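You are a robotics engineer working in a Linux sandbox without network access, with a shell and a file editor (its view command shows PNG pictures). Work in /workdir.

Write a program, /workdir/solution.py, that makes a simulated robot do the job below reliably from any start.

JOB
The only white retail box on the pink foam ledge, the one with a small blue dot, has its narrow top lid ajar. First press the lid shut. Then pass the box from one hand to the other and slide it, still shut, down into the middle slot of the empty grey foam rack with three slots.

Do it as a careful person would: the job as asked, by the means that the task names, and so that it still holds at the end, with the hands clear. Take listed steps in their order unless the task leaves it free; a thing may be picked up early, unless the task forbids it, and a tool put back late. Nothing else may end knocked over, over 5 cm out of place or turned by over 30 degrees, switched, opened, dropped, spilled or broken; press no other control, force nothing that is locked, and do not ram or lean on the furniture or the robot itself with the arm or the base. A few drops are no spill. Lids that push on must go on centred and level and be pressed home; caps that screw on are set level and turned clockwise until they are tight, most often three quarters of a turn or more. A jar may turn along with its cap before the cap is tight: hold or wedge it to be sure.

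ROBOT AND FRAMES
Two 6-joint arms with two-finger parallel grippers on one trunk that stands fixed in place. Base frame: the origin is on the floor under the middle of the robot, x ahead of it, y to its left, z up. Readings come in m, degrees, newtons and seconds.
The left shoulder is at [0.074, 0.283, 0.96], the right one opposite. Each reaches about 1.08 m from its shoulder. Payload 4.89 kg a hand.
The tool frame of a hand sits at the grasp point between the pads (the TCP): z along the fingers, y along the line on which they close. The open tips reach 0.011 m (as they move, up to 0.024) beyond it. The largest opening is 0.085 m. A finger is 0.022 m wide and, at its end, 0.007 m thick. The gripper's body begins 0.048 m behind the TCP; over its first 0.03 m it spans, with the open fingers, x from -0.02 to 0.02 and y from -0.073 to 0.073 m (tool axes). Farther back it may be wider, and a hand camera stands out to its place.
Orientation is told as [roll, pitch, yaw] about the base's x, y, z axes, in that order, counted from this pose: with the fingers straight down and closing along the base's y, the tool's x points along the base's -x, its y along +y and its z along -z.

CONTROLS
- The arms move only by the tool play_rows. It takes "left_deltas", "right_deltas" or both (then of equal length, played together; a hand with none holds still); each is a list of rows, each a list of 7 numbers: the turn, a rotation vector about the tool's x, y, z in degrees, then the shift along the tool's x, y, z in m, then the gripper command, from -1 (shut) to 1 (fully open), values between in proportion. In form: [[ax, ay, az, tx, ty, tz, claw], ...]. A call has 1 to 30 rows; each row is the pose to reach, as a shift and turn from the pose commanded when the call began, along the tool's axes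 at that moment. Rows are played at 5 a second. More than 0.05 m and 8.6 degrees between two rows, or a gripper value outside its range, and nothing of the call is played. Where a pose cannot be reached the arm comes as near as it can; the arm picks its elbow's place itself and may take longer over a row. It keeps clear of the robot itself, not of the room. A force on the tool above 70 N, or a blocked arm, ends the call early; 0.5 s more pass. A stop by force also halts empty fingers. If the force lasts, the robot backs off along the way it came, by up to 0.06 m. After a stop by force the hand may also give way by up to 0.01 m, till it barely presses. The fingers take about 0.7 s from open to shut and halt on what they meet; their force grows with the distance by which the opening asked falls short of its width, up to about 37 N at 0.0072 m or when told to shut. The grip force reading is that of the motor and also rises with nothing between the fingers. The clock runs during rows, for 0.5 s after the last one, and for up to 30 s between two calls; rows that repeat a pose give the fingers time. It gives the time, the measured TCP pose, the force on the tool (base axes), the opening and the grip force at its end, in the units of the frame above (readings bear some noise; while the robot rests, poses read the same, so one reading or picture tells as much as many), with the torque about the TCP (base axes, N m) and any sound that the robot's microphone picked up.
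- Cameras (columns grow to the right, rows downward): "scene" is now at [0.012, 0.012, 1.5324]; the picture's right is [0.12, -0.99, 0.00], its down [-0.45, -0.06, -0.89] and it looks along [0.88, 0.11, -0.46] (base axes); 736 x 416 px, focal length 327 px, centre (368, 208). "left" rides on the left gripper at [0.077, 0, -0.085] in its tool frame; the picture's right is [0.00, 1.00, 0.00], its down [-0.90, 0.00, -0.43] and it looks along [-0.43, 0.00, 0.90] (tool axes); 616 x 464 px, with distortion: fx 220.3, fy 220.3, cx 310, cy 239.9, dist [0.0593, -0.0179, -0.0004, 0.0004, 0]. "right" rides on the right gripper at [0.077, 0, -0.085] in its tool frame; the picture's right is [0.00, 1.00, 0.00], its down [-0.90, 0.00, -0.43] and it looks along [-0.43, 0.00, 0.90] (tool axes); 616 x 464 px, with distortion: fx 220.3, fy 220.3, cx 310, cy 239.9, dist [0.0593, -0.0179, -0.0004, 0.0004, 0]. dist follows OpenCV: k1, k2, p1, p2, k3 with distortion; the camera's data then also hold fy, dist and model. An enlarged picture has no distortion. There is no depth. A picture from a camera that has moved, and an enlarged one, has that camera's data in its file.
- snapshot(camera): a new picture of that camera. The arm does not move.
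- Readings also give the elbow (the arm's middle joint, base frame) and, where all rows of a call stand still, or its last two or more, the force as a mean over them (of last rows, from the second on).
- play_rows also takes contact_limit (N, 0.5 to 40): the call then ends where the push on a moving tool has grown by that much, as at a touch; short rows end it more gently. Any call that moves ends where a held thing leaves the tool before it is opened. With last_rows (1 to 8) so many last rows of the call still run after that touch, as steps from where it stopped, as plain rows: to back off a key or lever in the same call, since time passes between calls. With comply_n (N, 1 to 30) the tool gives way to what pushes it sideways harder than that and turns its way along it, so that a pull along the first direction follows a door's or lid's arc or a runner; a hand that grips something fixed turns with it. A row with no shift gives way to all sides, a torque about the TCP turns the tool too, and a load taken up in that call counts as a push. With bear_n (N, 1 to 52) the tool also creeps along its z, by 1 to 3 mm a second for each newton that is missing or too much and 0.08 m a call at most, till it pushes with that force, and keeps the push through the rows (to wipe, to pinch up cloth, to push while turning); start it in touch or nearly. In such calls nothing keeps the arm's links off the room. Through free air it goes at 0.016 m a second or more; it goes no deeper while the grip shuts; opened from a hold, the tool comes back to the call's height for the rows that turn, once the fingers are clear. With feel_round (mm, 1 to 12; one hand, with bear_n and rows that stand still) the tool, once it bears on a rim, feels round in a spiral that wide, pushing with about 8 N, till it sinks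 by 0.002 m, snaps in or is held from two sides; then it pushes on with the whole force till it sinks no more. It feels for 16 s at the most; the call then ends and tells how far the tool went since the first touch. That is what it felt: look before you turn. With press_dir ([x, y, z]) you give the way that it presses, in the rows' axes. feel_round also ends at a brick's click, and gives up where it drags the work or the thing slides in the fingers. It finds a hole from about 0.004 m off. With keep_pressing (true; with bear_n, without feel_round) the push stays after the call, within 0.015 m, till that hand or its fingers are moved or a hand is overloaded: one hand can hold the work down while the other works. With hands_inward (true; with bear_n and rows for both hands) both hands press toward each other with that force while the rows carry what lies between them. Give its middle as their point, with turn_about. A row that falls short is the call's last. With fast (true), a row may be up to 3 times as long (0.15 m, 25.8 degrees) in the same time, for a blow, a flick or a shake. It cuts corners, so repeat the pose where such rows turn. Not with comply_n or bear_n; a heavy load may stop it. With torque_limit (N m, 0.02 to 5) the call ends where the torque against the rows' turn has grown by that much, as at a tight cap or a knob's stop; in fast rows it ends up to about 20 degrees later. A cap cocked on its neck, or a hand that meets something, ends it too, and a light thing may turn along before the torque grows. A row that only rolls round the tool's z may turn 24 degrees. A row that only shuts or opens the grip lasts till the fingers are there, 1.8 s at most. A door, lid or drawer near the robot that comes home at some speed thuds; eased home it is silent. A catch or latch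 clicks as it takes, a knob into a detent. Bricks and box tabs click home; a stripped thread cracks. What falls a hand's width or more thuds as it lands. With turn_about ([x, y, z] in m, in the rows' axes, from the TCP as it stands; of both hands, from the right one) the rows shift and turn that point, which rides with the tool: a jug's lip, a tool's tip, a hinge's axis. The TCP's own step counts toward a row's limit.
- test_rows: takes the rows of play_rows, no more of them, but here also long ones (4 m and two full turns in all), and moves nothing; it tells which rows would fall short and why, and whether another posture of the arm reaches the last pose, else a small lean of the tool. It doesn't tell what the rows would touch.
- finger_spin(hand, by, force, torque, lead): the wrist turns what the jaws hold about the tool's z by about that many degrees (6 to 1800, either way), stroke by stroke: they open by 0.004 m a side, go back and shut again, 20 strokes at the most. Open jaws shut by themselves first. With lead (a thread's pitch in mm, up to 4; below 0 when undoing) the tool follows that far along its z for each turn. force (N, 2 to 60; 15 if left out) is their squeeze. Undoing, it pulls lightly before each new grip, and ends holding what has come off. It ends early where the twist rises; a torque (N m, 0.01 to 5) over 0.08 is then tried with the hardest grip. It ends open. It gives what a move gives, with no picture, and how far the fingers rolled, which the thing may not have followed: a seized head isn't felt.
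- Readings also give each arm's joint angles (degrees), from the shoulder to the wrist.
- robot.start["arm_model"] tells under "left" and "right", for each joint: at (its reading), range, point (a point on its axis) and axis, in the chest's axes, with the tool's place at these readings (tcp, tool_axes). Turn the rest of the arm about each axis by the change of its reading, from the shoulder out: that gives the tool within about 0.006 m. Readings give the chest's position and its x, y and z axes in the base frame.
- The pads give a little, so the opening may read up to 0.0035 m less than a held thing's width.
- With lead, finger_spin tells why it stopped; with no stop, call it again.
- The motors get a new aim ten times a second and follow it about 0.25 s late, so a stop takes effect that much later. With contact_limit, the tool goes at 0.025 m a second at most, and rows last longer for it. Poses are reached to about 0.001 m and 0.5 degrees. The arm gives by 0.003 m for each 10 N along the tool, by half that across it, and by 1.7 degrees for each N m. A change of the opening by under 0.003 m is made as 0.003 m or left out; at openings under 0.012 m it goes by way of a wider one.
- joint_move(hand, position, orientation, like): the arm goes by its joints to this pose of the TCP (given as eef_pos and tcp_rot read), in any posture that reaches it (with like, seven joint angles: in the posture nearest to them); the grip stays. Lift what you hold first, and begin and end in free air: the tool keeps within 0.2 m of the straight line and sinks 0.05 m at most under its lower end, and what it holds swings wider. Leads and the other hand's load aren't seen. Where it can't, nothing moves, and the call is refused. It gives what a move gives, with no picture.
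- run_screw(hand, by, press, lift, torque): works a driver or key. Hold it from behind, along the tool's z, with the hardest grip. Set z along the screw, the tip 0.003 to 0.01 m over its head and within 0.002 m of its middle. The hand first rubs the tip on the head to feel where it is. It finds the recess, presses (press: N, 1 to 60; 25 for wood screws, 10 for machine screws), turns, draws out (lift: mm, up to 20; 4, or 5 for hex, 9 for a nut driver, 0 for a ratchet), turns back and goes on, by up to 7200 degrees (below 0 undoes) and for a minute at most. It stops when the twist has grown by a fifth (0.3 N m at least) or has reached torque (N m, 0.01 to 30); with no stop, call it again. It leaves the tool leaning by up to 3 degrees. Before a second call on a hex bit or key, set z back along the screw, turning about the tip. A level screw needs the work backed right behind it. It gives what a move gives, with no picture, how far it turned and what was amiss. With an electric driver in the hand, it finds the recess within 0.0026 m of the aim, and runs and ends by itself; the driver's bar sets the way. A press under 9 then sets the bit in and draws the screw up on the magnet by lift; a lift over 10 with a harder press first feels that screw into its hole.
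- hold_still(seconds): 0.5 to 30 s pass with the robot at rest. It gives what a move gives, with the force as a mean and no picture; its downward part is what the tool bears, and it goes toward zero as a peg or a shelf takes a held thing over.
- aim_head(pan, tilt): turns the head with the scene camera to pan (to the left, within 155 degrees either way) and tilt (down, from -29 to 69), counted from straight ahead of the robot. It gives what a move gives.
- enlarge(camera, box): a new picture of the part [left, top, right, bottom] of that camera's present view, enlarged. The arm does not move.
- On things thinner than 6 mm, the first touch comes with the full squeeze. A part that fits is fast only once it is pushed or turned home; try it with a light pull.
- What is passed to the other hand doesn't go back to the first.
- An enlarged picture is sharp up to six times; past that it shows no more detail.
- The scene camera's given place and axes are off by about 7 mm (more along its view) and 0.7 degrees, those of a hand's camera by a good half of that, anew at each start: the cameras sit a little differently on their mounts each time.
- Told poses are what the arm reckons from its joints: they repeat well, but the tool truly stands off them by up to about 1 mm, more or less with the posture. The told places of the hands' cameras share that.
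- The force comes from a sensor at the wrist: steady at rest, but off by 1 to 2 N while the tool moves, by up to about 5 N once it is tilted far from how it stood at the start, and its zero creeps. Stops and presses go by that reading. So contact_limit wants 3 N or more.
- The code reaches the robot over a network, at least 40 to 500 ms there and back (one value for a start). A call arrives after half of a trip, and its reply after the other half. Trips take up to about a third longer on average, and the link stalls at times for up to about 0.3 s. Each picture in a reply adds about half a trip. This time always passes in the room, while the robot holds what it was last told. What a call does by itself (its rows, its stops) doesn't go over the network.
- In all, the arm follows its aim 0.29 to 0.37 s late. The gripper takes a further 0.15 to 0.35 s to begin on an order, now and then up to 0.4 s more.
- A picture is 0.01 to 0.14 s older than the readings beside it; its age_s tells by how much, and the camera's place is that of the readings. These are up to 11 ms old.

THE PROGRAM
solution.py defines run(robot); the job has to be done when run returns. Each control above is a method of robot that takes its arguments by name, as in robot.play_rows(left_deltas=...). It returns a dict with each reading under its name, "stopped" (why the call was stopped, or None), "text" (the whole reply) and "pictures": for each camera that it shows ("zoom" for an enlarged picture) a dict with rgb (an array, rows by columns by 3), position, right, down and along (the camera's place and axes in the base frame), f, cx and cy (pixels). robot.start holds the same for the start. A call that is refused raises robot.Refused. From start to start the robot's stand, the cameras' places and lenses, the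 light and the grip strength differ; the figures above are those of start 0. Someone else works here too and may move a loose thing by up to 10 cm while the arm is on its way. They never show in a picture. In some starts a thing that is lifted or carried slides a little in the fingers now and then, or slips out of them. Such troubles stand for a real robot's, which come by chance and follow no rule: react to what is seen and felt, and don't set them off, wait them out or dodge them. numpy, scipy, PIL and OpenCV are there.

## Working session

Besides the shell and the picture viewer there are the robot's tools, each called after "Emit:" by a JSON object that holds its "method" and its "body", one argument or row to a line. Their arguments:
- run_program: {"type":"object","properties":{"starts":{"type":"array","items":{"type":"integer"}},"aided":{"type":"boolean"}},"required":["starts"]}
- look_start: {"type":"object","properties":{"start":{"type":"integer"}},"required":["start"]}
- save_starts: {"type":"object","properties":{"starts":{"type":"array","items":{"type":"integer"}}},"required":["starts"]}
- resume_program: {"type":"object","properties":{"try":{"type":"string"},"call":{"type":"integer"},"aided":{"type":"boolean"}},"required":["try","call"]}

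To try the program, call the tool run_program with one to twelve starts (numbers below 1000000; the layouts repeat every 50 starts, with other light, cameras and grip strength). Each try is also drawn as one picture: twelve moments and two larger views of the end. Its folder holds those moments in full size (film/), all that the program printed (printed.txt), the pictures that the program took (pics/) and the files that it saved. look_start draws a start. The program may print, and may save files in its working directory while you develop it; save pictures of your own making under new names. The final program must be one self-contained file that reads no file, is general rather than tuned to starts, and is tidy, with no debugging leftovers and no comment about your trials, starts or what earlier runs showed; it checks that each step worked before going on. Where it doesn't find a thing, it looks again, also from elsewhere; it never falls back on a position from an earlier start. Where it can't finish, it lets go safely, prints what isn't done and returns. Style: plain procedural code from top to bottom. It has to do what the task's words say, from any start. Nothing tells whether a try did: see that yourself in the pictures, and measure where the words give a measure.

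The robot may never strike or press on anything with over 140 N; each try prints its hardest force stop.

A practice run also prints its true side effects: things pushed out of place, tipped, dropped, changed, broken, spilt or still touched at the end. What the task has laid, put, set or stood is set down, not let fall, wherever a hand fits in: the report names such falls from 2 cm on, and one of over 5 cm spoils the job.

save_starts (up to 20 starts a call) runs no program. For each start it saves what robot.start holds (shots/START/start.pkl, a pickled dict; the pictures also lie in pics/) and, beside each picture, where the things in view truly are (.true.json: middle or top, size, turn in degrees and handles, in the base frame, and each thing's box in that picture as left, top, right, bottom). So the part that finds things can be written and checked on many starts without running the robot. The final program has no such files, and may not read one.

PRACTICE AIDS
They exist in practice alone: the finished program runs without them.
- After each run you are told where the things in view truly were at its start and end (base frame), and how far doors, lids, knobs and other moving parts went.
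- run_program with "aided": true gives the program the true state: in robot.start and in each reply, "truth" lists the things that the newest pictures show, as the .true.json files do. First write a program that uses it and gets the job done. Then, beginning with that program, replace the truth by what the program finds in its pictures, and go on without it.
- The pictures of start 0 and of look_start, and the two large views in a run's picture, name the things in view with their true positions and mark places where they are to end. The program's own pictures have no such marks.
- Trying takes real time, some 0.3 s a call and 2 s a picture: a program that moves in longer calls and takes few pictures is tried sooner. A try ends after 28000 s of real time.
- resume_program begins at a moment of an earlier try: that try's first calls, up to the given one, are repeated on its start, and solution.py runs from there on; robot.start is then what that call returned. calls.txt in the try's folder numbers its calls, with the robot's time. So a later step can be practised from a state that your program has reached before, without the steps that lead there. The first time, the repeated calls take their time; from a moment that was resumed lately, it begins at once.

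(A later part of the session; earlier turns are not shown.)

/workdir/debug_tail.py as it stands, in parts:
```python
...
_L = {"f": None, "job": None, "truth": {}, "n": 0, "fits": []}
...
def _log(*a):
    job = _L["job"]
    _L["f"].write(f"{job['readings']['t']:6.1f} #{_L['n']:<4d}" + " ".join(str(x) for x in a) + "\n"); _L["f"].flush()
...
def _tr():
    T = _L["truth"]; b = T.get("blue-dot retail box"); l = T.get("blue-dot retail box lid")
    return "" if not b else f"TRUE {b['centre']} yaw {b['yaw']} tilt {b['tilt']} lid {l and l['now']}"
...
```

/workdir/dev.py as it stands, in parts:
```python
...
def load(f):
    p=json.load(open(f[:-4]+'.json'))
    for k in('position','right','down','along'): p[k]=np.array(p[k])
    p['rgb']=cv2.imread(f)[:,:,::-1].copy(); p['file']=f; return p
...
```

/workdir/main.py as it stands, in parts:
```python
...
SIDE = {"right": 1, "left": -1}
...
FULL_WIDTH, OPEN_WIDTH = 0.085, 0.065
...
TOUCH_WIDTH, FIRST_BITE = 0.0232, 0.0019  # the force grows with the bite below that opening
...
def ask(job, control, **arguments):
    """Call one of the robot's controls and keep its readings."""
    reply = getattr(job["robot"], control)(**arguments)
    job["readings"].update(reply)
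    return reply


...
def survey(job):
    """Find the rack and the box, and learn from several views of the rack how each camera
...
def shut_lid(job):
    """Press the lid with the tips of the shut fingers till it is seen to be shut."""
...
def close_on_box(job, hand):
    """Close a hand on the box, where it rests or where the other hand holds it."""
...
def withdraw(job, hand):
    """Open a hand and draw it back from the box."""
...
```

Emit:
{"method": "run_program", "body": {
  "starts": [18,19,20,21,22,23,24,25,26,27],
  "aided": true
}}

```text
start 18: the program ran to its end; ended at 455 s after 436 calls; force stops 0; side effects: none; picture: runs/015_start18/film.png
truly, at the start (base frame, m): blue-dot retail box lid middle [0.807, 0.158, 0.88], turned to 23.3 degrees (shut 0.0, open 110.0); blue-dot retail box middle [0.806, 0.158, 0.812], turned -72.0 degrees; middle rack slot top [0.815, -0.1, 0.762], turned -90.0 degrees; blue-dot retail box left dust flap middle [0.783, 0.227, 0.876], turned to 13.4 degrees (shut 0.0, open 90.0); mobile phone middle [0.806, 0.358, 0.754], turned -89.0 degrees; blue-dot retail box tuck tab middle [0.796, 0.155, 0.878], turned to 103.0 degrees (shut 90.0, open 22.0); foam box rack middle [0.816, -0.1, 0.775], turned -90.0 degrees; blue-dot retail box right dust flap middle [0.828, 0.089, 0.876], turned to 13.4 degrees (shut 0.0, open 90.0); grey tape ball middle [0.778, -0.289, 0.755], turned -90.0 degrees; yellow film scrap middle [0.752, -0.425, 0.765], turned -90.0 degrees; backing strip hank middle [0.969, -0.018, 0.801], turned -90.0 degrees
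truly, at the end (base frame, m): blue-dot retail box lid middle [0.826, -0.1, 0.887], turned to -0.0 degrees (shut 0.0, open 110.0); blue-dot retail box middle [0.82, -0.1, 0.824], turned -90.0 degrees; middle rack slot top [0.815, -0.1, 0.762], turned -90.0 degrees; yellow film scrap middle [0.752, -0.425, 0.765], turned -90.0 degrees; yellow film scrap middle [0.747, -0.507, 0.767], turned -90.0 degrees; grey tape ball middle [0.778, -0.289, 0.755], turned -90.0 degrees
truly, parts that move: blue-dot retail box lid turns from 0 (shut) to 110 (open) degrees: 23.3 at the start, -0 to 23.3 on the way, -0 at the end; blue-dot retail box left dust flap turns from 0 (shut) to 90 (open) degrees: 13.4 at the start, 0.9 to 13.4 on the way, 0.9 at the end; blue-dot retail box tuck tab turns from 90 (shut) to 22 (open) degrees: 103 at the start, 87.9 to 103 on the way, 88 at the end; blue-dot retail box right dust flap turns from 0 (shut) to 90 (open) degrees: 13.4 at the start, 0.8 to 13.4 on the way, 0.9 at the end; first green pallet slides from 0 (shut) to 343 (open) mm: -0 at the start, -0 to -0 on the way, -0 at the end; pink-dot retail box left dust flap turns from 0 (shut) to 90 (open) degrees: 80 at the start, 80 to 80 on the way, 80 at the end; second green pallet slides from 0 (shut) to 343 (open) mm: 0 at the start, 0 to 0 on the way, 0 at the end; pink-dot retail box tuck tab turns from 90 (shut) to 22 (open) degrees: 16 at the start, 16 to 16 on the way, 16 at the end
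Trying to slide the box into the middle slot: the box cannot be lined up with the slot
Done: the box was shut and passed on, and sits in the middle slot.

start 19: the program ran to its end; ended at 286 s after 240 calls; force stops 0; side effects: none; picture: runs/015_start19/film.png
truly, at the start (base frame, m): blue-dot retail box lid middle [0.857, 0.158, 0.88], turned to 23.3 degrees (shut 0.0, open 110.0); blue-dot retail box middle [0.856, 0.158, 0.812], turned -72.0 degrees; middle rack slot top [0.865, -0.1, 0.762], turned -90.0 degrees; blue-dot retail box tuck tab middle [0.846, 0.155, 0.878], turned to 103.0 degrees (shut 90.0, open 22.0); mobile phone middle [0.856, 0.358, 0.754], turned -89.0 degrees
truly, at the end (base frame, m): blue-dot retail box lid middle [0.876, -0.1, 0.887], turned to -0.0 degrees (shut 0.0, open 110.0); blue-dot retail box middle [0.87, -0.1, 0.824], turned -90.0 degrees; middle rack slot top [0.865, -0.1, 0.762], turned -90.0 degrees; yellow film scrap middle [0.802, -0.425, 0.765], turned -90.0 degrees; yellow film scrap middle [0.797, -0.507, 0.767], turned -90.0 degrees
truly, parts that move: blue-dot retail box lid turns from 0 (shut) to 110 (open) degrees: 23.3 at the start, -0 to 23.3 on the way, -0 at the end; blue-dot retail box tuck tab turns from 90 (shut) to 22 (open) degrees: 103 at the start, 87.9 to 103 on the way, 88.1 at the end; blue-dot retail box left dust flap turns from 0 (shut) to 90 (open) degrees: 13.4 at the start, 0.9 to 13.4 on the way, 0.9 at the end; first green pallet slides from 0 (shut) to 343 (open) mm: -0 at the start, -0 to -0 on the way, -0 at the end; pink-dot retail box left dust flap turns from 0 (shut) to 90 (open) degrees: 80 at the start, 80 to 80 on the way, 80 at the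 end; pink-dot retail box tuck tab turns from 90 (shut) to 22 (open) degrees: 16 at the start, 16 to 16 on the way, 16 at the end; blue-dot retail box right dust flap turns from 0 (shut) to 90 (open) degrees: 13.4 at the start, 0.8 to 13.4 on the way, 0.9 at the end; second green pallet slides from 0 (shut) to 343 (open) mm: 0 at the start, 0 to 0 on the way, 0 at the end
Done: the box was shut and passed on, and sits in the middle slot.

start 20: the program ran to its end; ended at 291 s after 249 calls; force stops 0; side effects: none; picture: runs/015_start20/film.png
truly, at the start (base frame, m): blue-dot retail box lid middle [0.907, 0.159, 0.88], turned to 23.3 degrees (shut 0.0, open 110.0); blue-dot retail box middle [0.906, 0.158, 0.812], turned -72.0 degrees; middle rack slot top [0.915, -0.1, 0.762], turned -90.0 degrees; mobile phone middle [0.906, 0.358, 0.754], turned -89.0 degrees; blue-dot retail box tuck tab middle [0.896, 0.155, 0.878], turned to 103.0 degrees (shut 90.0, open 22.0)
truly, at the end (base frame, m): blue-dot retail box lid middle [0.926, -0.101, 0.888], turned to 1.3 degrees (shut 0.0, open 110.0); blue-dot retail box middle [0.92, -0.101, 0.824], turned -90.0 degrees; middle rack slot top [0.915, -0.1, 0.762], turned -90.0 degrees
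truly, parts that move: blue-dot retail box lid turns from 0 (shut) to 110 (open) degrees: 23.3 at the start, -0 to 23.3 on the way, 1.3 at the end; blue-dot retail box tuck tab turns from 90 (shut) to 22 (open) degrees: 103 at the start, 87.9 to 103 on the way, 91.1 at the end; first green pallet slides from 0 (shut) to 343 (open) mm: -0 at the start, -0 to -0 on the way, -0 at the end; pink-dot retail box left dust flap turns from 0 (shut) to 90 (open) degrees: 80 at the start, 80 to 80 on the way, 80 at the end; pink-dot retail box tuck tab turns from 90 (shut) to 22 (open) degrees: 16 at the start, 16 to 16 on the way, 16 at the end; blue-dot retail box right dust flap turns from 0 (shut) to 90 (open) degrees: 13.4 at the start, 0.8 to 13.4 on the way, 1.6 at the end; second green pallet slides from 0 (shut) to 343 (open) mm: 0 at the start, 0 to 0 on the way, 0 at the end; pink-dot retail box lid turns from 0 (shut) to 110 (open) degrees: 84.4 at the start, 84.4 to 84.4 on the way, 84.4 at the end
Done: the box was shut and passed on, and sits in the middle slot.

start 21: the program ran to its end; ended at 213 s after 232 calls; force stops 0; side effects: none; picture: runs/015_start21/film.png
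truly, at the start (base frame, m): blue-dot retail box lid middle [0.857, 0.208, 0.88], turned to 23.3 degrees (shut 0.0, open 110.0); blue-dot retail box middle [0.856, 0.208, 0.812], turned -72.0 degrees; middle rack slot top [0.865, -0.05, 0.762], turned -90.0 degrees; blue-dot retail box left dust flap middle [0.833, 0.277, 0.876], turned to 13.4 degrees (shut 0.0, open 90.0); blue-dot retail box tuck tab middle [0.846, 0.205, 0.878], turned to 103.0 degrees (shut 90.0, open 22.0); mobile phone middle [0.856, 0.408, 0.754], turned -89.0 degrees; grey tape ball middle [0.828, -0.239, 0.755], turned -90.0 degrees
truly, at the end (base frame, m): blue-dot retail box lid middle [0.876, -0.05, 0.887], turned to -0.0 degrees (shut 0.0, open 110.0); blue-dot retail box middle [0.87, -0.05, 0.824], turned -90.0 degrees; middle rack slot top [0.865, -0.05, 0.762], turned -90.0 degrees; yellow film scrap middle [0.797, -0.457, 0.767], turned -90.0 degrees; yellow film scrap middle [0.802, -0.375, 0.765], turned -90.0 degrees
truly, parts that move: blue-dot retail box lid turns from 0 (shut) to 110 (open) degrees: 23.3 at the start, -0 to 23.3 on the way, -0 at the end; blue-dot retail box left dust flap turns from 0 (shut) to 90 (open) degrees: 13.4 at the start, 0.9 to 13.4 on the way, 0.9 at the end; blue-dot retail box tuck tab turns from 90 (shut) to 22 (open) degrees: 103 at the start, 87.9 to 103 on the way, 88 at the end; first green pallet slides from 0 (shut) to 343 (open) mm: -0 at the start, -0 to -0 on the way, -0 at the end; blue-dot retail box right dust flap turns from 0 (shut) to 90 (open) degrees: 13.4 at the start, 0.8 to 13.4 on the way, 0.9 at the end; pink-dot retail box left dust flap turns from 0 (shut) to 90 (open) degrees: 80 at the start, 80 to 80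 on the way, 80 at the end; second green pallet slides from 0 (shut) to 343 (open) mm: 0 at the start, 0 to 0 on the way, 0 at the end; pink-dot retail box tuck tab turns from 90 (shut) to 22 (open) degrees: 16 at the start, 16 to 16 on the way, 16 at the end
Done: the box was shut and passed on, and sits in the middle slot.

start 22: the program ran to its end; ended at 327 s after 296 calls; force stops 0; side effects: none; picture: runs/015_start22/film.png
truly, at the start (base frame, m): blue-dot retail box lid middle [0.807, 0.158, 0.88], turned to 23.3 degrees (shut 0.0, open 110.0); blue-dot retail box middle [0.806, 0.158, 0.812], turned -72.0 degrees; middle rack slot top [0.815, -0.1, 0.762], turned -90.0 degrees; foam box rack middle [0.816, -0.1, 0.775], turned -90.0 degrees; blue-dot retail box tuck tab middle [0.796, 0.155, 0.878], turned to 103.0 degrees (shut 90.0, open 22.0); grey tape ball middle [0.778, -0.289, 0.755], turned -90.0 degrees; mobile phone middle [0.806, 0.358, 0.754], turned -89.0 degrees
truly, at the end (base frame, m): blue-dot retail box lid middle [0.825, -0.101, 0.888], turned to -0.0 degrees (shut 0.0, open 110.0); blue-dot retail box middle [0.819, -0.101, 0.824], turned -90.0 degrees; middle rack slot top [0.815, -0.1, 0.762], turned -90.0 degrees; yellow film scrap middle [0.752, -0.425, 0.765], turned -90.0 degrees; yellow film scrap middle [0.747, -0.507, 0.767], turned -90.0 degrees; grey tape ball middle [0.778, -0.289, 0.755], turned -90.0 degrees; mobile phone middle [0.806, 0.358, 0.754], turned -89.0 degrees
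truly, parts that move: blue-dot retail box lid turns from 0 (shut) to 110 (open) degrees: 23.3 at the start, -0 to 23.3 on the way, -0 at the end; blue-dot retail box tuck tab turns from 90 (shut) to 22 (open) degrees: 103 at the start, 87.9 to 103 on the way, 88.1 at the end; blue-dot retail box left dust flap turns from 0 (shut) to 90 (open) degrees: 13.4 at the start, 0.9 to 13.4 on the way, 0.9 at the end; first green pallet slides from 0 (shut) to 343 (open) mm: -0 at the start, -0 to -0 on the way, -0 at the end; blue-dot retail box right dust flap turns from 0 (shut) to 90 (open) degrees: 13.4 at the start, 0.8 to 13.4 on the way, 0.9 at the end; pink-dot retail box left dust flap turns from 0 (shut) to 90 (open) degrees: 80 at the start, 80 to 80 on the way, 80 at the end; pink-dot retail box tuck tab turns from 90 (shut) to 22 (open) degrees: 16 at the start, 16 to 16 on the way, 16 at the end; second green pallet slides from 0 (shut) to 343 (open) mm: 0 at the start, 0 to 0 on the way, 0 at the end
Trying to pass the box to the other hand: the box has slid in the fingers
Done: the box was shut and passed on, and sits in the middle slot.

start 23: the program ran to its end; ended at 231 s after 246 calls; force stops 0; side effects: none; picture: runs/015_start23/film.png
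truly, at the start (base frame, m): blue-dot retail box lid middle [0.857, 0.159, 0.88], turned to 23.3 degrees (shut 0.0, open 110.0); blue-dot retail box middle [0.856, 0.158, 0.812], turned -72.0 degrees; middle rack slot top [0.865, -0.1, 0.762], turned -90.0 degrees; blue-dot retail box tuck tab middle [0.846, 0.155, 0.878], turned to 103.0 degrees (shut 90.0, open 22.0); mobile phone middle [0.856, 0.358, 0.754], turned -89.0 degrees
truly, at the end (base frame, m): blue-dot retail box lid middle [0.876, -0.101, 0.887], turned to -0.0 degrees (shut 0.0, open 110.0); blue-dot retail box middle [0.87, -0.101, 0.824], turned -90.0 degrees; middle rack slot top [0.865, -0.1, 0.762], turned -90.0 degrees; yellow film scrap middle [0.802, -0.425, 0.765], turned -90.0 degrees; yellow film scrap middle [0.797, -0.507, 0.767], turned -90.0 degrees
truly, parts that move: blue-dot retail box lid turns from 0 (shut) to 110 (open) degrees: 23.3 at the start, -0 to 23.3 on the way, -0 at the end; blue-dot retail box tuck tab turns from 90 (shut) to 22 (open) degrees: 103 at the start, 87.9 to 103 on the way, 88 at the end; blue-dot retail box left dust flap turns from 0 (shut) to 90 (open) degrees: 13.4 at the start, 0.9 to 13.4 on the way, 0.9 at the end; first green pallet slides from 0 (shut) to 343 (open) mm: -0 at the start, -0 to -0 on the way, -0 at the end; blue-dot retail box right dust flap turns from 0 (shut) to 90 (open) degrees: 13.4 at the start, 0.8 to 13.4 on the way, 0.9 at the end; pink-dot retail box left dust flap turns from 0 (shut) to 90 (open) degrees: 80 at the start, 80 to 80 on the way, 80 at the end; second green pallet slides from 0 (shut) to 343 (open) mm: 0 at the start, 0 to 0 on the way, 0 at the end; pink-dot retail box tuck tab turns from 90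 (shut) to 22 (open) degrees: 16 at the start, 16 to 16 on the way, 16 at the end
Done: the box was shut and passed on, and sits in the middle slot.

start 24: the program ran to its end; ended at 299 s after 249 calls; force stops 0; side effects: none; picture: runs/015_start24/film.png
truly, at the start (base frame, m): blue-dot retail box lid middle [0.907, 0.159, 0.88], turned to 23.3 degrees (shut 0.0, open 110.0); blue-dot retail box middle [0.906, 0.158, 0.812], turned -72.0 degrees; middle rack slot top [0.915, -0.1, 0.762], turned -90.0 degrees
truly, at the end (base frame, m): blue-dot retail box lid middle [0.926, -0.101, 0.887], turned to -0.0 degrees (shut 0.0, open 110.0); blue-dot retail box middle [0.921, -0.101, 0.824], turned -90.0 degrees; middle rack slot top [0.915, -0.1, 0.762], turned -90.0 degrees
truly, parts that move: blue-dot retail box lid turns from 0 (shut) to 110 (open) degrees: 23.3 at the start, -0 to 23.3 on the way, -0 at the end; blue-dot retail box tuck tab turns from 90 (shut) to 22 (open) degrees: 103 at the start, 87.9 to 103 on the way, 88.1 at the end; first green pallet slides from 0 (shut) to 343 (open) mm: -0 at the start, -0 to -0 on the way, -0 at the end; pink-dot retail box left dust flap turns from 0 (shut) to 90 (open) degrees: 80 at the start, 80 to 80 on the way, 80 at the end; blue-dot retail box right dust flap turns from 0 (shut) to 90 (open) degrees: 13.4 at the start, 0.8 to 13.4 on the way, 0.9 at the end; second green pallet slides from 0 (shut) to 343 (open) mm: 0 at the start, 0 to 0 on the way, 0 at the end; pink-dot retail box tuck tab turns from 90 (shut) to 22 (open) degrees: 16 at the start, 16 to 16 on the way, 16 at the end; pink-dot retail box lid turns from 0 (shut) to 110 (open) degrees: 84.4 at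 the start, 84.4 to 84.4 on the way, 84.4 at the end
Done: the box was shut and passed on, and sits in the middle slot.

start 25: the program ran to its end; ended at 228 s after 232 calls; force stops 0; side effects: none; picture: runs/015_start25/film.png
truly, at the start (base frame, m): blue-dot retail box lid middle [0.857, 0.208, 0.88], turned to 23.3 degrees (shut 0.0, open 110.0); blue-dot retail box middle [0.856, 0.208, 0.812], turned -72.0 degrees; middle rack slot top [0.865, -0.05, 0.762], turned -90.0 degrees; blue-dot retail box tuck tab middle [0.846, 0.205, 0.878], turned to 103.0 degrees (shut 90.0, open 22.0)
truly, at the end (base frame, m): blue-dot retail box lid middle [0.876, -0.05, 0.887], turned to -0.0 degrees (shut 0.0, open 110.0); blue-dot retail box middle [0.87, -0.05, 0.824], turned -90.0 degrees; middle rack slot top [0.865, -0.05, 0.762], turned -90.0 degrees; yellow film scrap middle [0.797, -0.457, 0.767], turned -90.0 degrees; yellow film scrap middle [0.802, -0.375, 0.765], turned -90.0 degrees
truly, parts that move: blue-dot retail box lid turns from 0 (shut) to 110 (open) degrees: 23.3 at the start, -0 to 23.3 on the way, -0 at the end; blue-dot retail box tuck tab turns from 90 (shut) to 22 (open) degrees: 103 at the start, 87.9 to 103 on the way, 88 at the end; blue-dot retail box left dust flap turns from 0 (shut) to 90 (open) degrees: 13.4 at the start, 0.9 to 13.4 on the way, 0.9 at the end; first green pallet slides from 0 (shut) to 343 (open) mm: -0 at the start, -0 to -0 on the way, -0 at the end; blue-dot retail box right dust flap turns from 0 (shut) to 90 (open) degrees: 13.4 at the start, 0.8 to 13.4 on the way, 0.9 at the end; pink-dot retail box left dust flap turns from 0 (shut) to 90 (open) degrees: 80 at the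 start, 80 to 80 on the way, 80 at the end; second green pallet slides from 0 (shut) to 343 (open) mm: 0 at the start, 0 to 0 on the way, 0 at the end; pink-dot retail box tuck tab turns from 90 (shut) to 22 (open) degrees: 16 at the start, 16 to 16 on the way, 16 at the end
Done: the box was shut and passed on, and sits in the middle slot.

start 26: the program ran to its end; ended at 281 s after 288 calls; force stops 0; side effects: none; picture: runs/015_start26/film.png
truly, at the start (base frame, m): blue-dot retail box lid middle [0.807, 0.158, 0.88], turned to 23.3 degrees (shut 0.0, open 110.0); blue-dot retail box middle [0.806, 0.158, 0.812], turned -72.0 degrees; middle rack slot top [0.815, -0.1, 0.762], turned -90.0 degrees; blue-dot retail box tuck tab middle [0.796, 0.155, 0.878], turned to 103.0 degrees (shut 90.0, open 22.0); foam box rack middle [0.816, -0.1, 0.775], turned -90.0 degrees; mobile phone middle [0.806, 0.358, 0.754], turned -89.0 degrees; grey tape ball middle [0.778, -0.289, 0.755], turned -90.0 degrees
truly, at the end (base frame, m): blue-dot retail box lid middle [0.826, -0.1, 0.887], turned to -0.0 degrees (shut 0.0, open 110.0); blue-dot retail box middle [0.82, -0.1, 0.824], turned -90.0 degrees; middle rack slot top [0.815, -0.1, 0.762], turned -90.0 degrees; yellow film scrap middle [0.752, -0.425, 0.765], turned -90.0 degrees; yellow film scrap middle [0.747, -0.507, 0.767], turned -90.0 degrees; grey tape ball middle [0.778, -0.289, 0.755], turned -90.0 degrees
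truly, parts that move: blue-dot retail box lid turns from 0 (shut) to 110 (open) degrees: 23.3 at the start, -0 to 23.3 on the way, -0 at the end; blue-dot retail box tuck tab turns from 90 (shut) to 22 (open) degrees: 103 at the start, 87.9 to 103 on the way, 88 at the end; blue-dot retail box left dust flap turns from 0 (shut) to 90 (open) degrees: 13.4 at the start, 0.9 to 13.4 on the way, 0.9 at the end; first green pallet slides from 0 (shut) to 343 (open) mm: -0 at the start, -0 to -0 on the way, -0 at the end; pink-dot retail box left dust flap turns from 0 (shut) to 90 (open) degrees: 80 at the start, 80 to 80 on the way, 80 at the end; pink-dot retail box tuck tab turns from 90 (shut) to 22 (open) degrees: 16 at the start, 16 to 16 on the way, 16 at the end; blue-dot retail box right dust flap turns from 0 (shut) to 90 (open) degrees: 13.4 at the start, 0.8 to 13.4 on the way, 0.9 at the end; second green pallet slides from 0 (shut) to 343 (open) mm: 0 at the start, 0 to 0 on the way, 0 at the end
Trying to pass the box to the other hand: the box has slid in the fingers
Done: the box was shut and passed on, and sits in the middle slot.

start 27: the program ran to its end; ended at 255 s after 232 calls; force stops 0; side effects: none; picture: runs/015_start27/film.png
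truly, at the start (base frame, m): blue-dot retail box lid middle [0.857, 0.159, 0.88], turned to 23.3 degrees (shut 0.0, open 110.0); blue-dot retail box middle [0.856, 0.158, 0.812], turned -72.0 degrees; middle rack slot top [0.865, -0.1, 0.762], turned -90.0 degrees; blue-dot retail box left dust flap middle [0.833, 0.228, 0.876], turned to 13.4 degrees (shut 0.0, open 90.0); blue-dot retail box tuck tab middle [0.846, 0.155, 0.878], turned to 103.0 degrees (shut 90.0, open 22.0); mobile phone middle [0.856, 0.358, 0.754], turned -89.0 degrees
truly, at the end (base frame, m): blue-dot retail box lid middle [0.875, -0.1, 0.888], turned to -0.0 degrees (shut 0.0, open 110.0); blue-dot retail box middle [0.869, -0.1, 0.824], turned -90.0 degrees; middle rack slot top [0.865, -0.1, 0.762], turned -90.0 degrees; yellow film scrap middle [0.802, -0.425, 0.765], turned -90.0 degrees; yellow film scrap middle [0.797, -0.507, 0.767], turned -90.0 degrees
truly, parts that move: blue-dot retail box lid turns from 0 (shut) to 110 (open) degrees: 23.3 at the start, -0 to 23.3 on the way, -0 at the end; blue-dot retail box left dust flap turns from 0 (shut) to 90 (open) degrees: 13.4 at the start, 0.9 to 13.4 on the way, 0.9 at the end; blue-dot retail box tuck tab turns from 90 (shut) to 22 (open) degrees: 103 at the start, 87.9 to 103 on the way, 88 at the end; first green pallet slides from 0 (shut) to 343 (open) mm: -0 at the start, -0 to -0 on the way, -0 at the end; blue-dot retail box right dust flap turns from 0 (shut) to 90 (open) degrees: 13.4 at the start, 0.8 to 13.4 on the way, 0.9 at the end; pink-dot retail box left dust flap turns from 0 (shut) to 90 (open) degrees: 80 at the start, 80 to 80 on the way, 80 at the end; second green pallet slides from 0 (shut) to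 343 (open) mm: 0 at the start, 0 to 0 on the way, 0 at the end; pink-dot retail box tuck tab turns from 90 (shut) to 22 (open) degrees: 16 at the start, 16 to 16 on the way, 16 at the end
Done: the box was shut and passed on, and sits in the middle slot.
```

```bash
cd /workdir && echo == 20; sed -n '/SHUT_LID/,$p' runs/015_start20/log.txt | sed -E 's/\[([0-9.]+, )+[0-9.]+\] *$//' | cut -c1-220
```

```text
== 20
  77.5 #45  SHUT_LID ()
  83.0 #46    fingers left 0.0 -> 0.0 28.8N 
  90.4 #53    track box ['left'] moved 0.2 [904.9 158.2 812.1 | yaw -72.0 inpl 0.1 lean -0.2] TRUE [0.906, 0.158, 0.812] yaw -72.0 tilt 0 lid 23.3 
  90.4 #53    lid 23.0 
  94.9 #58    track box ['left'] moved 0.2 [904.7 158.2 812.3 | yaw -72.0 inpl 0.1 lean -0.1] TRUE [0.906, 0.158, 0.812] yaw -72.0 tilt 0 lid 23.3 
 101.2 #59     ! play_rows stopped in row 17 (left hand): the force on the tool changed by as much as was asked; the commanded pose now lies on the row's line, as far along as the tool got ['heard: thud, thud']
 101.2 #59    feel left True short [ 0.37  2.44  7.59 -0.04  0.31  0.17] F [-0.5, -0.1, 2.4] 
 106.4 #66    track box ['left'] moved 0.2 [904.9 158.1 812.2 | yaw -72.0 inpl 0.2 lean -0.2] TRUE [0.906, 0.158, 0.812] yaw -72.0 tilt 0 lid -0.0 
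 106.4 #66    lid 1.5 
 106.4 #66    lid 1.5 
 112.6 #68    fingers left 65.0 -> 64.8 0.0N 
 112.6 #68  PASS_BOX ()
 112.6 #68  PICK_UP ('left',)
 112.6 #70    track box [] moved 1.0 [905.7 158.2 811.7 | yaw -72.2 inpl -0.0 lean -0.1] TRUE [0.906, 0.158, 0.812] yaw -72.0 tilt 0 lid -0.0 
 112.6 #70    lid 1.5 
 112.6 #70  CLOSE_ON_BOX ('left',)
 115.7 #71    fingers left 65.0 -> 64.8 0.0N 
 124.1 #78    track box ['left'] moved 1.0 [904.9 158.2 812.2 | yaw -72.1 inpl 0.1 lean 0.0] TRUE [0.906, 0.158, 0.812] yaw -72.0 tilt 0 lid -0.0 
 131.5 #80    feel left False short [0.68 0.29 0.44 0.03 0.38 0.01] F [-1.2, 1.5, -1.6] 
 131.5 #84    track box ['left'] moved 0.3 [905.2 158.2 812.0 | yaw -72.0 inpl 0.1 lean 0.1] TRUE [0.906, 0.158, 0.812] yaw -72.0 tilt 0 lid -0.0 
 137.6 #86    fingers left 21.3 -> 24.1 13.6N 
 139.5 #91    track box ['left'] moved 0.5 [905.9 158.4 847.0 | yaw -72.0 inpl 0.2 lean 0.2] TRUE [0.906, 0.158, 0.848] yaw -72.0 tilt 0 lid -0.0 
 139.5 #93    track rack [] moved 0.1 [916.9 -99.9 790.9 | yaw -90.1 inpl -0.0 lean -4.6]  
 146.3 #98    track box ['left'] moved 0.5 [903.1 104.1 847.4 | yaw -90.2 inpl -0.2 lean -0.0] TRUE [0.903, 0.104, 0.848] yaw -90.0 tilt 0 lid -0.0 
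 146.3 #98  CLOSE_ON_BOX ('right',)
 151.0 #99    fingers right 65.0 -> 65.2 0.1N 
 160.6 #108   track box ['right', 'left'] moved 0.3 [903.1 104.3 847.4 | yaw -90.3 inpl -0.2 lean 0.0] TRUE [0.903, 0.104, 0.848] yaw -90.0 tilt 0 lid -0.0 
 169.2 #110   feel right False short [-0.01 -0.18  0.12 -0.03 -0.29 -0.29] F [-1.4, 0.3, 0.6] 
 169.2 #116   track box ['right', 'left'] moved 0.4 [903.0 104.0 847.4 | yaw -90.4 inpl -0.2 lean 0.1] TRUE [0.903, 0.104, 0.848] yaw -90.0 tilt 0 lid -0.0 
 176.7 #118   fingers right 21.3 -> 23.8 11.1N 
 176.7 #124   track box ['right', 'left'] moved 0.4 [903.4 104.3 847.1 | yaw -90.2 inpl -0.0 lean 0.1] TRUE [0.903, 0.104, 0.848] yaw -90.0 tilt 0 lid 0.0 
 176.7 #124 RACK_BOX ()
 176.7 #124 WITHDRAW ('left',)
 182.1 #125   fingers left 65.0 -> 64.8 0.1N 
 185.1 #130   track box ['right'] moved 2.1 [901.8 103.6 848.1 | yaw -90.1 inpl 0.0 lean 0.2] TRUE [0.903, 0.104, 0.848] yaw -90.0 tilt 0 lid 0.1 
 185.1 #130   lid 1.5 
 185.1 #132   track rack [] moved 0.2 [917.0 -99.9 790.8 | yaw -90.1 inpl -0.0 lean -4.6]  
 190.3 #137   track box ['right'] moved 1.1 [904.3 103.9 868.5 | yaw -90.5 inpl -0.4 lean -4.6] TRUE [0.905, 0.104, 0.869] yaw -90.0 tilt 5 lid 0.2 
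 194.5 #142   track box ['right'] moved 0.6 [909.7 53.2 868.0 | yaw -90.9 inpl -0.6 lean -4.9] TRUE [0.91, 0.053, 0.868] yaw -90.0 tilt 5 lid 0.2 
 198.6 #147   track box ['right'] moved 0.7 [913.8 2.2 867.4 | yaw -89.7 inpl 0.1 lean -4.8] TRUE [0.913, 0.002, 0.868] yaw -90.0 tilt 5 lid 0.2 
 203.0 #152   track box ['right'] moved 0.2 [918.1 -48.6 868.8 | yaw -89.8 inpl 0.2 lean -4.5] TRUE [0.918, -0.049, 0.87] yaw -90.0 tilt 4 lid 0.3 
 207.4 #157   track box ['right'] moved 1.0 [924.7 -99.8 867.5 | yaw -90.8 inpl -0.4 lean -4.5] TRUE [0.924, -0.1, 0.869] yaw -91.0 tilt 4 lid 0.3 
 215.8 #166   track box ['right', 'left'] moved 0.6 [924.2 -99.7 867.7 | yaw -90.5 inpl -0.2 lean -4.6] TRUE [0.924, -0.1, 0.869] yaw -91.0 tilt 4 lid 0.5 
 215.8 #172   track rack ['right', 'left'] moved 0.3 [917.0 -99.7 790.7 | yaw -90.0 inpl 0.0 lean -4.5]  
 215.8 #172 LINE_UP ()
 223.4 #179   rel [-0.1 1.0 77.6 | yaw -0.6 inpl -0.3 lean 0.1] feet [ 0.09  2.07 14.56  0.36  0.2  15.56] F [-0.5, 0.7, 0.0] TRUE [0.924, -0.1, 0.869] yaw -91.0 tilt 4 lid 0.6 [0.85]
 228.7 #187   rel [-0.2 -0.9 66.2 | yaw -0.2 inpl -0.4 lean -0.4] feet [ 0.29 -1.14  3.13  0.35 -1.58  4.22] F [-0.5, 0.2, 0.0] TRUE [0.921, -0.1, 0.858] yaw -90.0 tilt 5 lid 0.7 [0.86]
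 233.7 #195   rel [-0.2 0.2 66.0 | yaw -0.2 inpl -0.5 lean -0.3] feet [ 0.32  0.11  2.86  0.4  -0.49  4.12] F [-1.1, 0.3, -0.2] TRUE [0.922, -0.1, 0.858] yaw -90.0 tilt 5 lid 0.8 [0.84]
 238.8 #203   rel [-0.2 0.2 67.0 | yaw -0.2 inpl -0.6 lean 0.1] feet [0.42 0.65 3.59 0.51 0.04 5.37] F [-0.9, 0.1, -0.2] TRUE [0.922, -0.1, 0.859] yaw -90.0 tilt 4 lid 0.9 [0.84]
 243.8 #211   rel [0.6 -0.1 66.4 | yaw -0.1 inpl 0.3 lean -0.3] feet [ 0.24 -0.28  4.45  0.29 -0.64  3.32] F [-1.0, 0.2, -0.3] TRUE [0.922, -0.101, 0.858] yaw -90.0 tilt 5 lid 1.0 [0.83]
 243.8 #211 SLIDE_IN ()
 248.8 #212   feel right False short [ 0.15  0.2  -0.13  0.    0.   -0.  ] F [-1.1, -0.3, -0.2] 
 250.1 #219   rel [0.5 0.7 58.1 | yaw -0.1 inpl 0.4 lean -0.3] feet [ 0.03  0.53 -3.79  0.08  0.16 -5.03] F [-1.2, -0.2, -0.3] TRUE [0.922, -0.101, 0.85] yaw -90.0 tilt 5 lid 1.2 [0.83]
 255.0 #220   feel right False short [-0.29 -0.7  -0.47  0.    0.   -0.  ] F [-0.9, -0.5, 0.2] 
 256.2 #227   rel [0.3 -0.4 46.3 | yaw -0.1 inpl 0.3 lean -0.3] feet [ -0.13  -0.48 -15.69  -0.08  -0.88 -16.79] F [-1.3, -0.5, -0.1] TRUE [0.92, -0.1, 0.838] yaw -90.0 tilt 5 lid 1.4 [0.81]
 261.7 #228   feel right False short [0.88 0.52 1.27 0.07 0.09 0.08] F [-1.0, 1.9, 2.8] 
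 262.9 #235   rel [0.6 0.8 33.8 | yaw -0.1 inpl 0.1 lean -0.2] feet [  0.51   0.77 -28.55   0.56   0.43 -28.87] F [-1.0, 1.9, 3.0] TRUE [0.92, -0.101, 0.824] yaw -90.0 tilt 5 lid 1.6 [0.79]
 262.9 #235 WITHDRAW ('right',)
 268.0 #236   fingers right 65.0 -> 65.2 0.1N 
 270.9 #243   track box ['right', 'left'] moved 1.3 [919.5 -100.4 823.5 | yaw -90.2 inpl -0.1 lean -4.5] TRUE [0.92, -0.101, 0.824] yaw -90.0 tilt 4 lid 1.3 
 270.9 #243 FINISH ()
 270.9 #243 LET_GO ()
 290.1 #249   track box [] moved 1.5 [918.0 -100.4 823.3 | yaw -89.9 inpl 0.2 lean -7.9] TRUE [0.92, -0.101, 0.824] yaw -90.0 tilt 4 lid 1.3 
 290.1 #249   lid -1.5 
 290.1 #249 END cpu 19.8
```

```bash
cd /workdir && echo == 18; grep -E "X |!|rel |feel|END|fingers|^ *[0-9.]+ #[0-9]+ *[A-Z]" runs/015_start18/log.txt | sed -n '/RACK_BOX/,$p' | cut -c1-200
```

```text
== 18
 171.2 #123 RACK_BOX ()
 171.2 #123 WITHDRAW ('left',)
 176.6 #124   fingers left 65.0 -> 65.3 0.1N 
 209.6 #171 LINE_UP ()
 217.0 #178   rel [0.3 0.2 77.1 | yaw -0.2 inpl -0.2 lean 0.3] feet [ 0.48  0.85 14.23  0.57  0.23 14.98] F [0.0, 0.0, -0.7] TRUE [0.824, -0.1, 0.868] yaw -90.0 tilt 4 lid -0.0 [0.9]
 222.1 #186   rel [-0.6 0.1 66.8 | yaw -0.4 inpl 0.5 lean -0.1] feet [-1.25  0.61  5.1  -1.08 -0.57  3.49] F [0.2, -0.3, -1.1] TRUE [0.823, -0.1, 0.858] yaw -90.0 tilt 5 lid -0.0 [0.94]
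 227.0 #194   rel [-0.2 -0.7 66.4 | yaw 0.4 inpl -0.1 lean -0.1] feet [-0.02 -1.4   3.77 -0.19 -0.28  3.96] F [0.3, -0.1, -0.9] TRUE [0.822, -0.1, 0.857] yaw -90.0 tilt 5 lid -0.0 [0.92]
 232.2 #202   rel [-0.0 0.1 65.8 | yaw -0.3 inpl -0.2 lean -0.1] feet [ 0.07  0.49  3.11  0.22 -0.48  3.51] F [0.4, -0.2, -0.8] TRUE [0.823, -0.1, 0.857] yaw -90.0 tilt 5 lid -0.0 [0.94]
 237.2 #210   rel [-1.0 -0.1 67.2 | yaw 0.3 inpl -0.3 lean -0.6] feet [-0.68 -1.29  4.47 -0.83 -0.3   4.94] F [0.5, -0.4, -1.2] TRUE [0.823, -0.099, 0.858] yaw -90.0 tilt 5 lid -0.0 [0.92]
 242.4 #218   rel [0.5 -0.7 65.3 | yaw -0.1 inpl -0.8 lean -0.3] feet [ 1.37 -0.83  1.72  1.41 -1.19  3.86] F [0.4, -0.1, -1.2] TRUE [0.822, -0.1, 0.856] yaw -90.0 tilt 5 lid -0.0 [0.93]
 247.5 #226   rel [-0.5 -0.3 66.7 | yaw -0.3 inpl 0.1 lean 0.3] feet [-0.67  0.43  4.26 -0.54 -0.44  4.05] F [0.2, 0.0, -1.0] TRUE [0.822, -0.1, 0.858] yaw -90.0 tilt 4 lid -0.0 [0.93]
 252.4 #234   rel [-0.4 -0.3 66.8 | yaw 0.5 inpl 0.0 lean -0.3] feet [-0.26 -1.4   4.36 -0.51  0.18  4.23] F [-0.1, 0.2, -1.1] TRUE [0.823, -0.1, 0.858] yaw -90.0 tilt 5 lid -0.0 [0.91]
 256.1 #235   X line_up the box cannot be lined up with the slot 
 256.1 #235   X rack_box the box cannot be lined up with the slot 
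 256.1 #235 LET_GO ()
 263.9 #237 SET_DOWN ()
 292.6 #272    ! play_rows stopped in row 6 (right hand): the force on the tool changed by as much as was asked; the commanded pose now lies on the row's line, as far along as the tool got []
 292.6 #272   feel right True short [ 1.45  0.28  1.62 -0.26  0.14  0.06] F [-0.3, 0.0, 0.6] 
 292.6 #272 WITHDRAW ('right',)
 295.1 #273   fingers right 65.0 -> 65.3 0.1N 
 307.5 #277 RACK_BOX ()
 307.5 #281 PICK_UP ('right',)
 307.5 #283 CLOSE_ON_BOX ('right',)
 312.7 #284   fingers right 65.0 -> 65.3 0.1N 
 329.7 #293   feel right False short [ 0.39  0.16  0.45 -0.18  0.21  0.12] F [-0.4, -0.7, 0.5] 
 335.5 #299   fingers right 21.3 -> 24.4 10.0N 
 337.8 #300   fingers right 33.0 -> 32.7 0.1N 
 340.3 #301   fingers right 20.9 -> 24.4 11.4N 
 376.4 #351 LINE_UP ()
 383.3 #358   rel [-0.1 0.5 77.8 | yaw -0.1 inpl -0.2 lean 0.4] feet [ 0.08  1.14 14.92  0.13  0.77 15.64] F [0.0, -0.4, -1.4] TRUE [0.824, -0.1, 0.869] yaw -90.0 tilt 4 lid -0.0 [0.91]
 388.4 #366   rel [-0.2 -1.1 66.1 | yaw -0.1 inpl -0.3 lean 0.4] feet [ 0.04 -0.51  3.15  0.1  -0.9   4.04] F [-0.4, -0.1, -0.6] TRUE [0.822, -0.1, 0.857] yaw -90.0 tilt 4 lid -0.0 [0.91]
 393.3 #374   rel [0.4 0.4 66.9 | yaw -0.4 inpl 0.1 lean -0.6] feet [ 0.19  0.4   4.61  0.37 -0.83  4.11] F [-0.4, -0.1, -1.0] TRUE [0.823, -0.1, 0.858] yaw -90.0 tilt 5 lid -0.0 [0.93]
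 398.6 #382   rel [-0.4 -0.4 66.8 | yaw 0.4 inpl -0.0 lean -0.6] feet [-0.32 -1.53  4.39 -0.49 -0.45  4.22] F [-0.4, -0.5, -0.9] TRUE [0.822, -0.1, 0.858] yaw -90.0 tilt 5 lid -0.0 [0.88]
 403.5 #390   rel [-0.0 0.5 65.7 | yaw -0.4 inpl 0.3 lean -0.1] feet [-0.4   0.97  3.58 -0.24 -0.17  2.75] F [-0.2, -0.3, -0.6] TRUE [0.823, -0.1, 0.857] yaw -90.0 tilt 5 lid -0.0 [0.94]
 408.6 #398   rel [0.0 -0.1 66.3 | yaw 0.1 inpl 0.2 lean -0.1] feet [-0.11 -0.31  4.04 -0.16 -0.02  3.55] F [0.0, -0.4, -0.9] TRUE [0.822, -0.1, 0.858] yaw -90.0 tilt 5 lid -0.0 [0.93]
 408.6 #398 SLIDE_IN ()
 413.3 #399   feel right False short [-0.42 -0.13  0.85 -0.   -0.   -0.  ] F [0.0, 0.0, -0.7] 
 414.6 #406   rel [0.7 0.4 59.1 | yaw 0.1 inpl 0.1 lean -0.1] feet [ 0.67  0.19 -3.23  0.62  0.48 -3.55] F [0.3, -0.2, -1.1] TRUE [0.822, -0.101, 0.85] yaw -90.0 tilt 5 lid -0.0 [0.95]
 419.7 #407   feel right False short [ 0.69 -0.29 -0.1  -0.   -0.   -0.  ] F [-0.3, -0.4, -0.8] 
 420.9 #414   rel [-0.2 -0.3 46.8 | yaw 0.2 inpl 0.0 lean -0.1] feet [ -0.18  -0.74 -15.66  -0.27  -0.13 -15.73] F [-0.4, -0.5, -0.6] TRUE [0.821, -0.1, 0.838] yaw -90.0 tilt 5 lid -0.0 [0.93]
 426.3 #415   feel right False short [ 0.73 -0.04  0.67 -0.07  0.21 -0.05] F [-0.1, 0.1, 2.9] 
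 427.5 #422   rel [0.2 0.0 34.1 | yaw 0.2 inpl -0.0 lean -0.1] feet [  0.27  -0.42 -28.4    0.17   0.24 -28.37] F [0.1, 0.2, 3.2] TRUE [0.82, -0.1, 0.824] yaw -90.0 tilt 5 lid -0.0 [0.92]
 427.5 #422 WITHDRAW ('right',)
 432.4 #423   fingers right 65.0 -> 65.3 0.0N 
 435.3 #430 FINISH ()
 435.3 #430 LET_GO ()
 453.9 #436 END cpu 33.2
```

```bash
cd /workdir && ls runs/015_start18 | head; grep -nE "^(178|179|180|186|187|188)\b" runs/015_start18/calls.txt | cut -c1-600; grep -lE "lid 0\.[1-9]|lid [1-9]\.[0-9] \[" runs/01[2-5]_*/log.txt
```

```text
calls.txt
film
film.png
fits.pkl
log.txt
pics
printed.txt
solution.py
178:178 219.0 s enlarge
179:179 220.8 s play_rows
180:180 222.1 s hold_still
186:186 224.1 s enlarge
187:187 225.8 s play_rows
188:188 227.0 s hold_still
runs/013_start1/log.txt
runs/015_start19/log.txt
runs/015_start20/log.txt
```

```bash
cd /workdir && python3 - <<'E'
import json,glob
f=sorted(glob.glob('shots/20/pics/*scene*.true.json'))[0]
for t in json.load(open(f)) if isinstance(json.load(open(f)),list) else json.load(open(f))['things']:
    if 'blue' in t['name']: print(t)
E
grep -h "fingers right 2" runs/01[45]_*/log.txt | cut -c1-60 | paste - - - | head -20
```

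```text
{'name': 'blue-dot retail box lid', 'centre': [0.907, 0.159, 0.88], 'handles': [[0.9, 0.156, 0.883]], 'moves': 'turns', 'axis': [-0.31, 0.95, 0.0], 'pivot': [0.917, 0.162, 0.876], 'now': 23.3, 'shut_open': [0.0, 110.0], 'box': [374, 226, 415, 229]}
{'name': 'blue-dot retail box', 'centre': [0.906, 0.158, 0.812], 'size': [0.165, 0.025, 0.125], 'yaw': -72.0, 'tilt': 0, 'foot_top_z': [0.75, 0.875], 'box': [373, 229, 415, 255]}
{'name': 'blue-dot retail box tuck tab', 'centre': [0.896, 0.155, 0.878], 'handles': [[0.896, 0.155, 0.875]], 'moves': 'turns', 'axis': [0.31, -0.95, 0.0], 'pivot': [0.898, 0.155, 0.884], 'now': 103.0, 'shut_open': [90.0, 22.0], 'box': [375, 228, 414, 231]}
 254.6 #171   fingers right 21.3 -> 24.9 8.5N 	 259.6 #173   fingers right 20.5 -> 24.3 12.0N 	 146.4 #122   fingers right 21.3 -> 24.4 5.8N 
 196.8 #163   fingers right 21.3 -> 24.4 10.0N 	 200.9 #165   fingers right 20.9 -> 24.4 9.2N 	 205.2 #167   fingers right 20.2 -> 24.4 11.8N 
 135.4 #117   fingers right 21.3 -> 24.3 10.6N 	 171.2 #117   fingers right 21.3 -> 24.4 10.3N 	 335.5 #299   fingers right 21.3 -> 24.4 10.0N 
 340.3 #301   fingers right 20.9 -> 24.4 11.4N 	 173.7 #117   fingers right 21.3 -> 24.8 11.4N 	 176.7 #118   fingers right 21.3 -> 23.8 11.1N 
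 140.8 #117   fingers right 21.3 -> 24.4 11.8N 	 221.5 #165   fingers right 21.3 -> 24.5 12.2N 	 151.6 #121   fingers right 21.3 -> 24.4 6.0N 
 180.0 #118   fingers right 21.3 -> 24.4 11.5N 	 148.9 #117   fingers right 21.3 -> 24.8 11.2N 	 198.9 #165   fingers right 21.3 -> 24.3 12.2N 
 164.7 #121   fingers right 21.3 -> 24.4 6.5N 		
```

```bash
cd /workdir && for r in runs/013_start1 runs/015_start19; do echo $r; grep -E "lid 0\.[0-9]|lid [1-9]\.[0-9] \[|fingers" $r/log.txt | sed -E 's/\[([0-9.]+, )+[0-9.]+\] *$//' | cut -c1-190 | sed -n 3,30p; done; cat mont.py; ls runs/015_start20/pics | grep -c zoom
```

```text
runs/013_start1
 102.2 #70    fingers left 65.0 -> 65.0 0.1N 
 121.3 #85    fingers left 21.3 -> 24.7 6.8N 
 123.5 #86    fingers left 33.0 -> 33.1 0.1N 
 125.7 #87    fingers left 19.8 -> 24.3 9.7N 
 127.9 #88    fingers left 33.0 -> 32.7 0.1N 
 130.3 #89    fingers left 19.1 -> 24.3 12.0N 
 140.7 #102   fingers right 65.0 -> 65.4 0.2N 
 162.2 #121   fingers right 21.3 -> 24.3 7.1N 
 164.3 #122   fingers right 33.0 -> 32.7 0.0N 
 166.5 #123   fingers right 20.0 -> 24.3 9.3N 
 168.7 #124   fingers right 33.0 -> 32.7 0.2N 
 171.1 #125   fingers right 19.1 -> 24.3 11.2N 
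 175.2 #132   fingers left 65.0 -> 65.0 0.1N 
 177.9 #137   lid 0.5 
 243.2 #243   fingers right 65.0 -> 65.7 0.1N 
runs/015_start19
 103.8 #65    lid 0.5 
 110.1 #67    fingers left 65.0 -> 64.8 0.0N 
 113.1 #70    fingers left 65.0 -> 64.8 0.0N 
 135.2 #85    fingers left 21.3 -> 24.8 11.5N 
 148.3 #98    fingers right 65.0 -> 65.1 0.0N 
 173.7 #117   fingers right 21.3 -> 24.8 11.4N 
 179.2 #124   fingers left 65.0 -> 65.1 0.0N 
 262.6 #227   fingers right 65.0 -> 65.5 0.1N 
import sys,cv2,numpy as np,os
def mont(files,out,cols=2,W=736,H=464):
    ims=[]
    for f in files:
        im=cv2.imread(f) if isinstance(f,str) else f[1]
        name=f if isinstance(f,str) else f[0]
        s=min(W/im.shape[1],H/im.shape[0]); im=cv2.resize(im,None,fx=s,fy=s,interpolation=cv2.INTER_AREA) if s!=1 else im
        c=np.zeros((H,W,3),np.uint8); c[:im.shape[0],:im.shape[1]]=im[:H,:W]
        cv2.putText(c,name[-34:],(3,14),0,0.45,(0,255,255),1); ims.append(c)
    while len(ims)%cols: ims.append(np.zeros((H,W,3),np.uint8))
    cv2.imwrite(out,np.vstack([np.hstack(ims[i:i+cols]) for i in range(0,len(ims),cols)]))
if __name__=='__main__':
    import glob
    d=sys.argv[1]; mont([glob.glob(f'{d}/pics/{int(n):03d}_*.png')[0] for n in sys.argv[2:]],'/tmp/m.png')
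164
```

```bash
cd /workdir && cat > exp2.py <<'E'

def run(robot):
    global GIVING_GRIP, GRIP_FORCE
    _L["f"] = open("log.txt", "w")
    job = {"robot": robot, "readings": dict(robot.start), "rack": None, "box": None, "stood": None,
           "holder": None, "at_box": set(),
           "opening": dict.fromkeys(SIDE, FULL_WIDTH), "bite": dict.fromkeys(SIDE, FIRST_BITE)}
    survey(job); shut_lid(job)
    for grip, force in [(((0.060, 0, 0.025), 60, Z), 17), (((0.062, 0, 0.029), 55, X), 12), (((0.062, 0, 0.029), 55, X), 17), (((0.063, 0, 0.031), 45, X), 17),
                        (((0.0595, 0, 0.0395), 45, X), 12), (((0.0595, 0, 0.0395), 45, X), 17)]:
        GIVING_GRIP, GRIP_FORCE = grip, force
        job["bite"]["left"] = FIRST_BITE * force / 13.6
        _log("EXP", grip, force)
        try:
            close_on_box(job, "left")
            for k in range(4):
                ask(job, "snapshot", camera="scene")
                _log("EXP", _tr(), job["readings"]["left_width"], job["readings"]["left_gripper_force"])
                if k < 3: ask(job, "hold_still", seconds=20)
        except Trouble as e: _log("EXP trouble", e)
        withdraw(job, "left")
E
cat main.py debug_tail.py exp2.py > solution.py
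```

```text
(no output)
```

Emit:
{"method": "run_program", "body": {
  "starts": [20],
  "aided": true
}}

```text
start 20: the program ran to its end; ended at 262 s after 117 calls; force stops 0; side effects: none; picture: runs/016_start20/film.png
truly, at the start (base frame, m): blue-dot retail box lid middle [0.907, 0.159, 0.88], turned to 23.3 degrees (shut 0.0, open 110.0); blue-dot retail box middle [0.906, 0.158, 0.812], turned -72.0 degrees; middle rack slot top [0.915, -0.1, 0.762], turned -90.0 degrees; mobile phone middle [0.906, 0.358, 0.754], turned -89.0 degrees; blue-dot retail box tuck tab middle [0.896, 0.155, 0.878], turned to 103.0 degrees (shut 90.0, open 22.0)
truly, at the end (base frame, m): blue-dot retail box lid middle [0.907, 0.158, 0.877], turned to 7.7 degrees (shut 0.0, open 110.0); blue-dot retail box middle [0.906, 0.158, 0.812], turned -72.0 degrees; middle rack slot top [0.915, -0.1, 0.762], turned -90.0 degrees
truly, parts that move: blue-dot retail box lid turns from 0 (shut) to 110 (open) degrees: 23.3 at the start, -0 to 23.3 on the way, 7.7 at the end; blue-dot retail box tuck tab turns from 90 (shut) to 22 (open) degrees: 103 at the start, 87.9 to 103 on the way, 97 at the end; first green pallet slides from 0 (shut) to 343 (open) mm: -0 at the start, -0 to -0 on the way, -0 at the end; pink-dot retail box left dust flap turns from 0 (shut) to 90 (open) degrees: 80 at the start, 80 to 80 on the way, 80 at the end; pink-dot retail box tuck tab turns from 90 (shut) to 22 (open) degrees: 16 at the start, 16 to 16 on the way, 16 at the end; blue-dot retail box right dust flap turns from 0 (shut) to 90 (open) degrees: 13.4 at the start, 0.8 to 13.4 on the way, 4.9 at the end; second green pallet slides from 0 (shut) to 343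 (open) mm: 0 at the start, 0 to 0 on the way, 0 at the end; pink-dot retail box lid turns from 0 (shut) to 110 (open) degrees: 84.4 at the start, 84.4 to 84.4 on the way, 84.4 at the end
```

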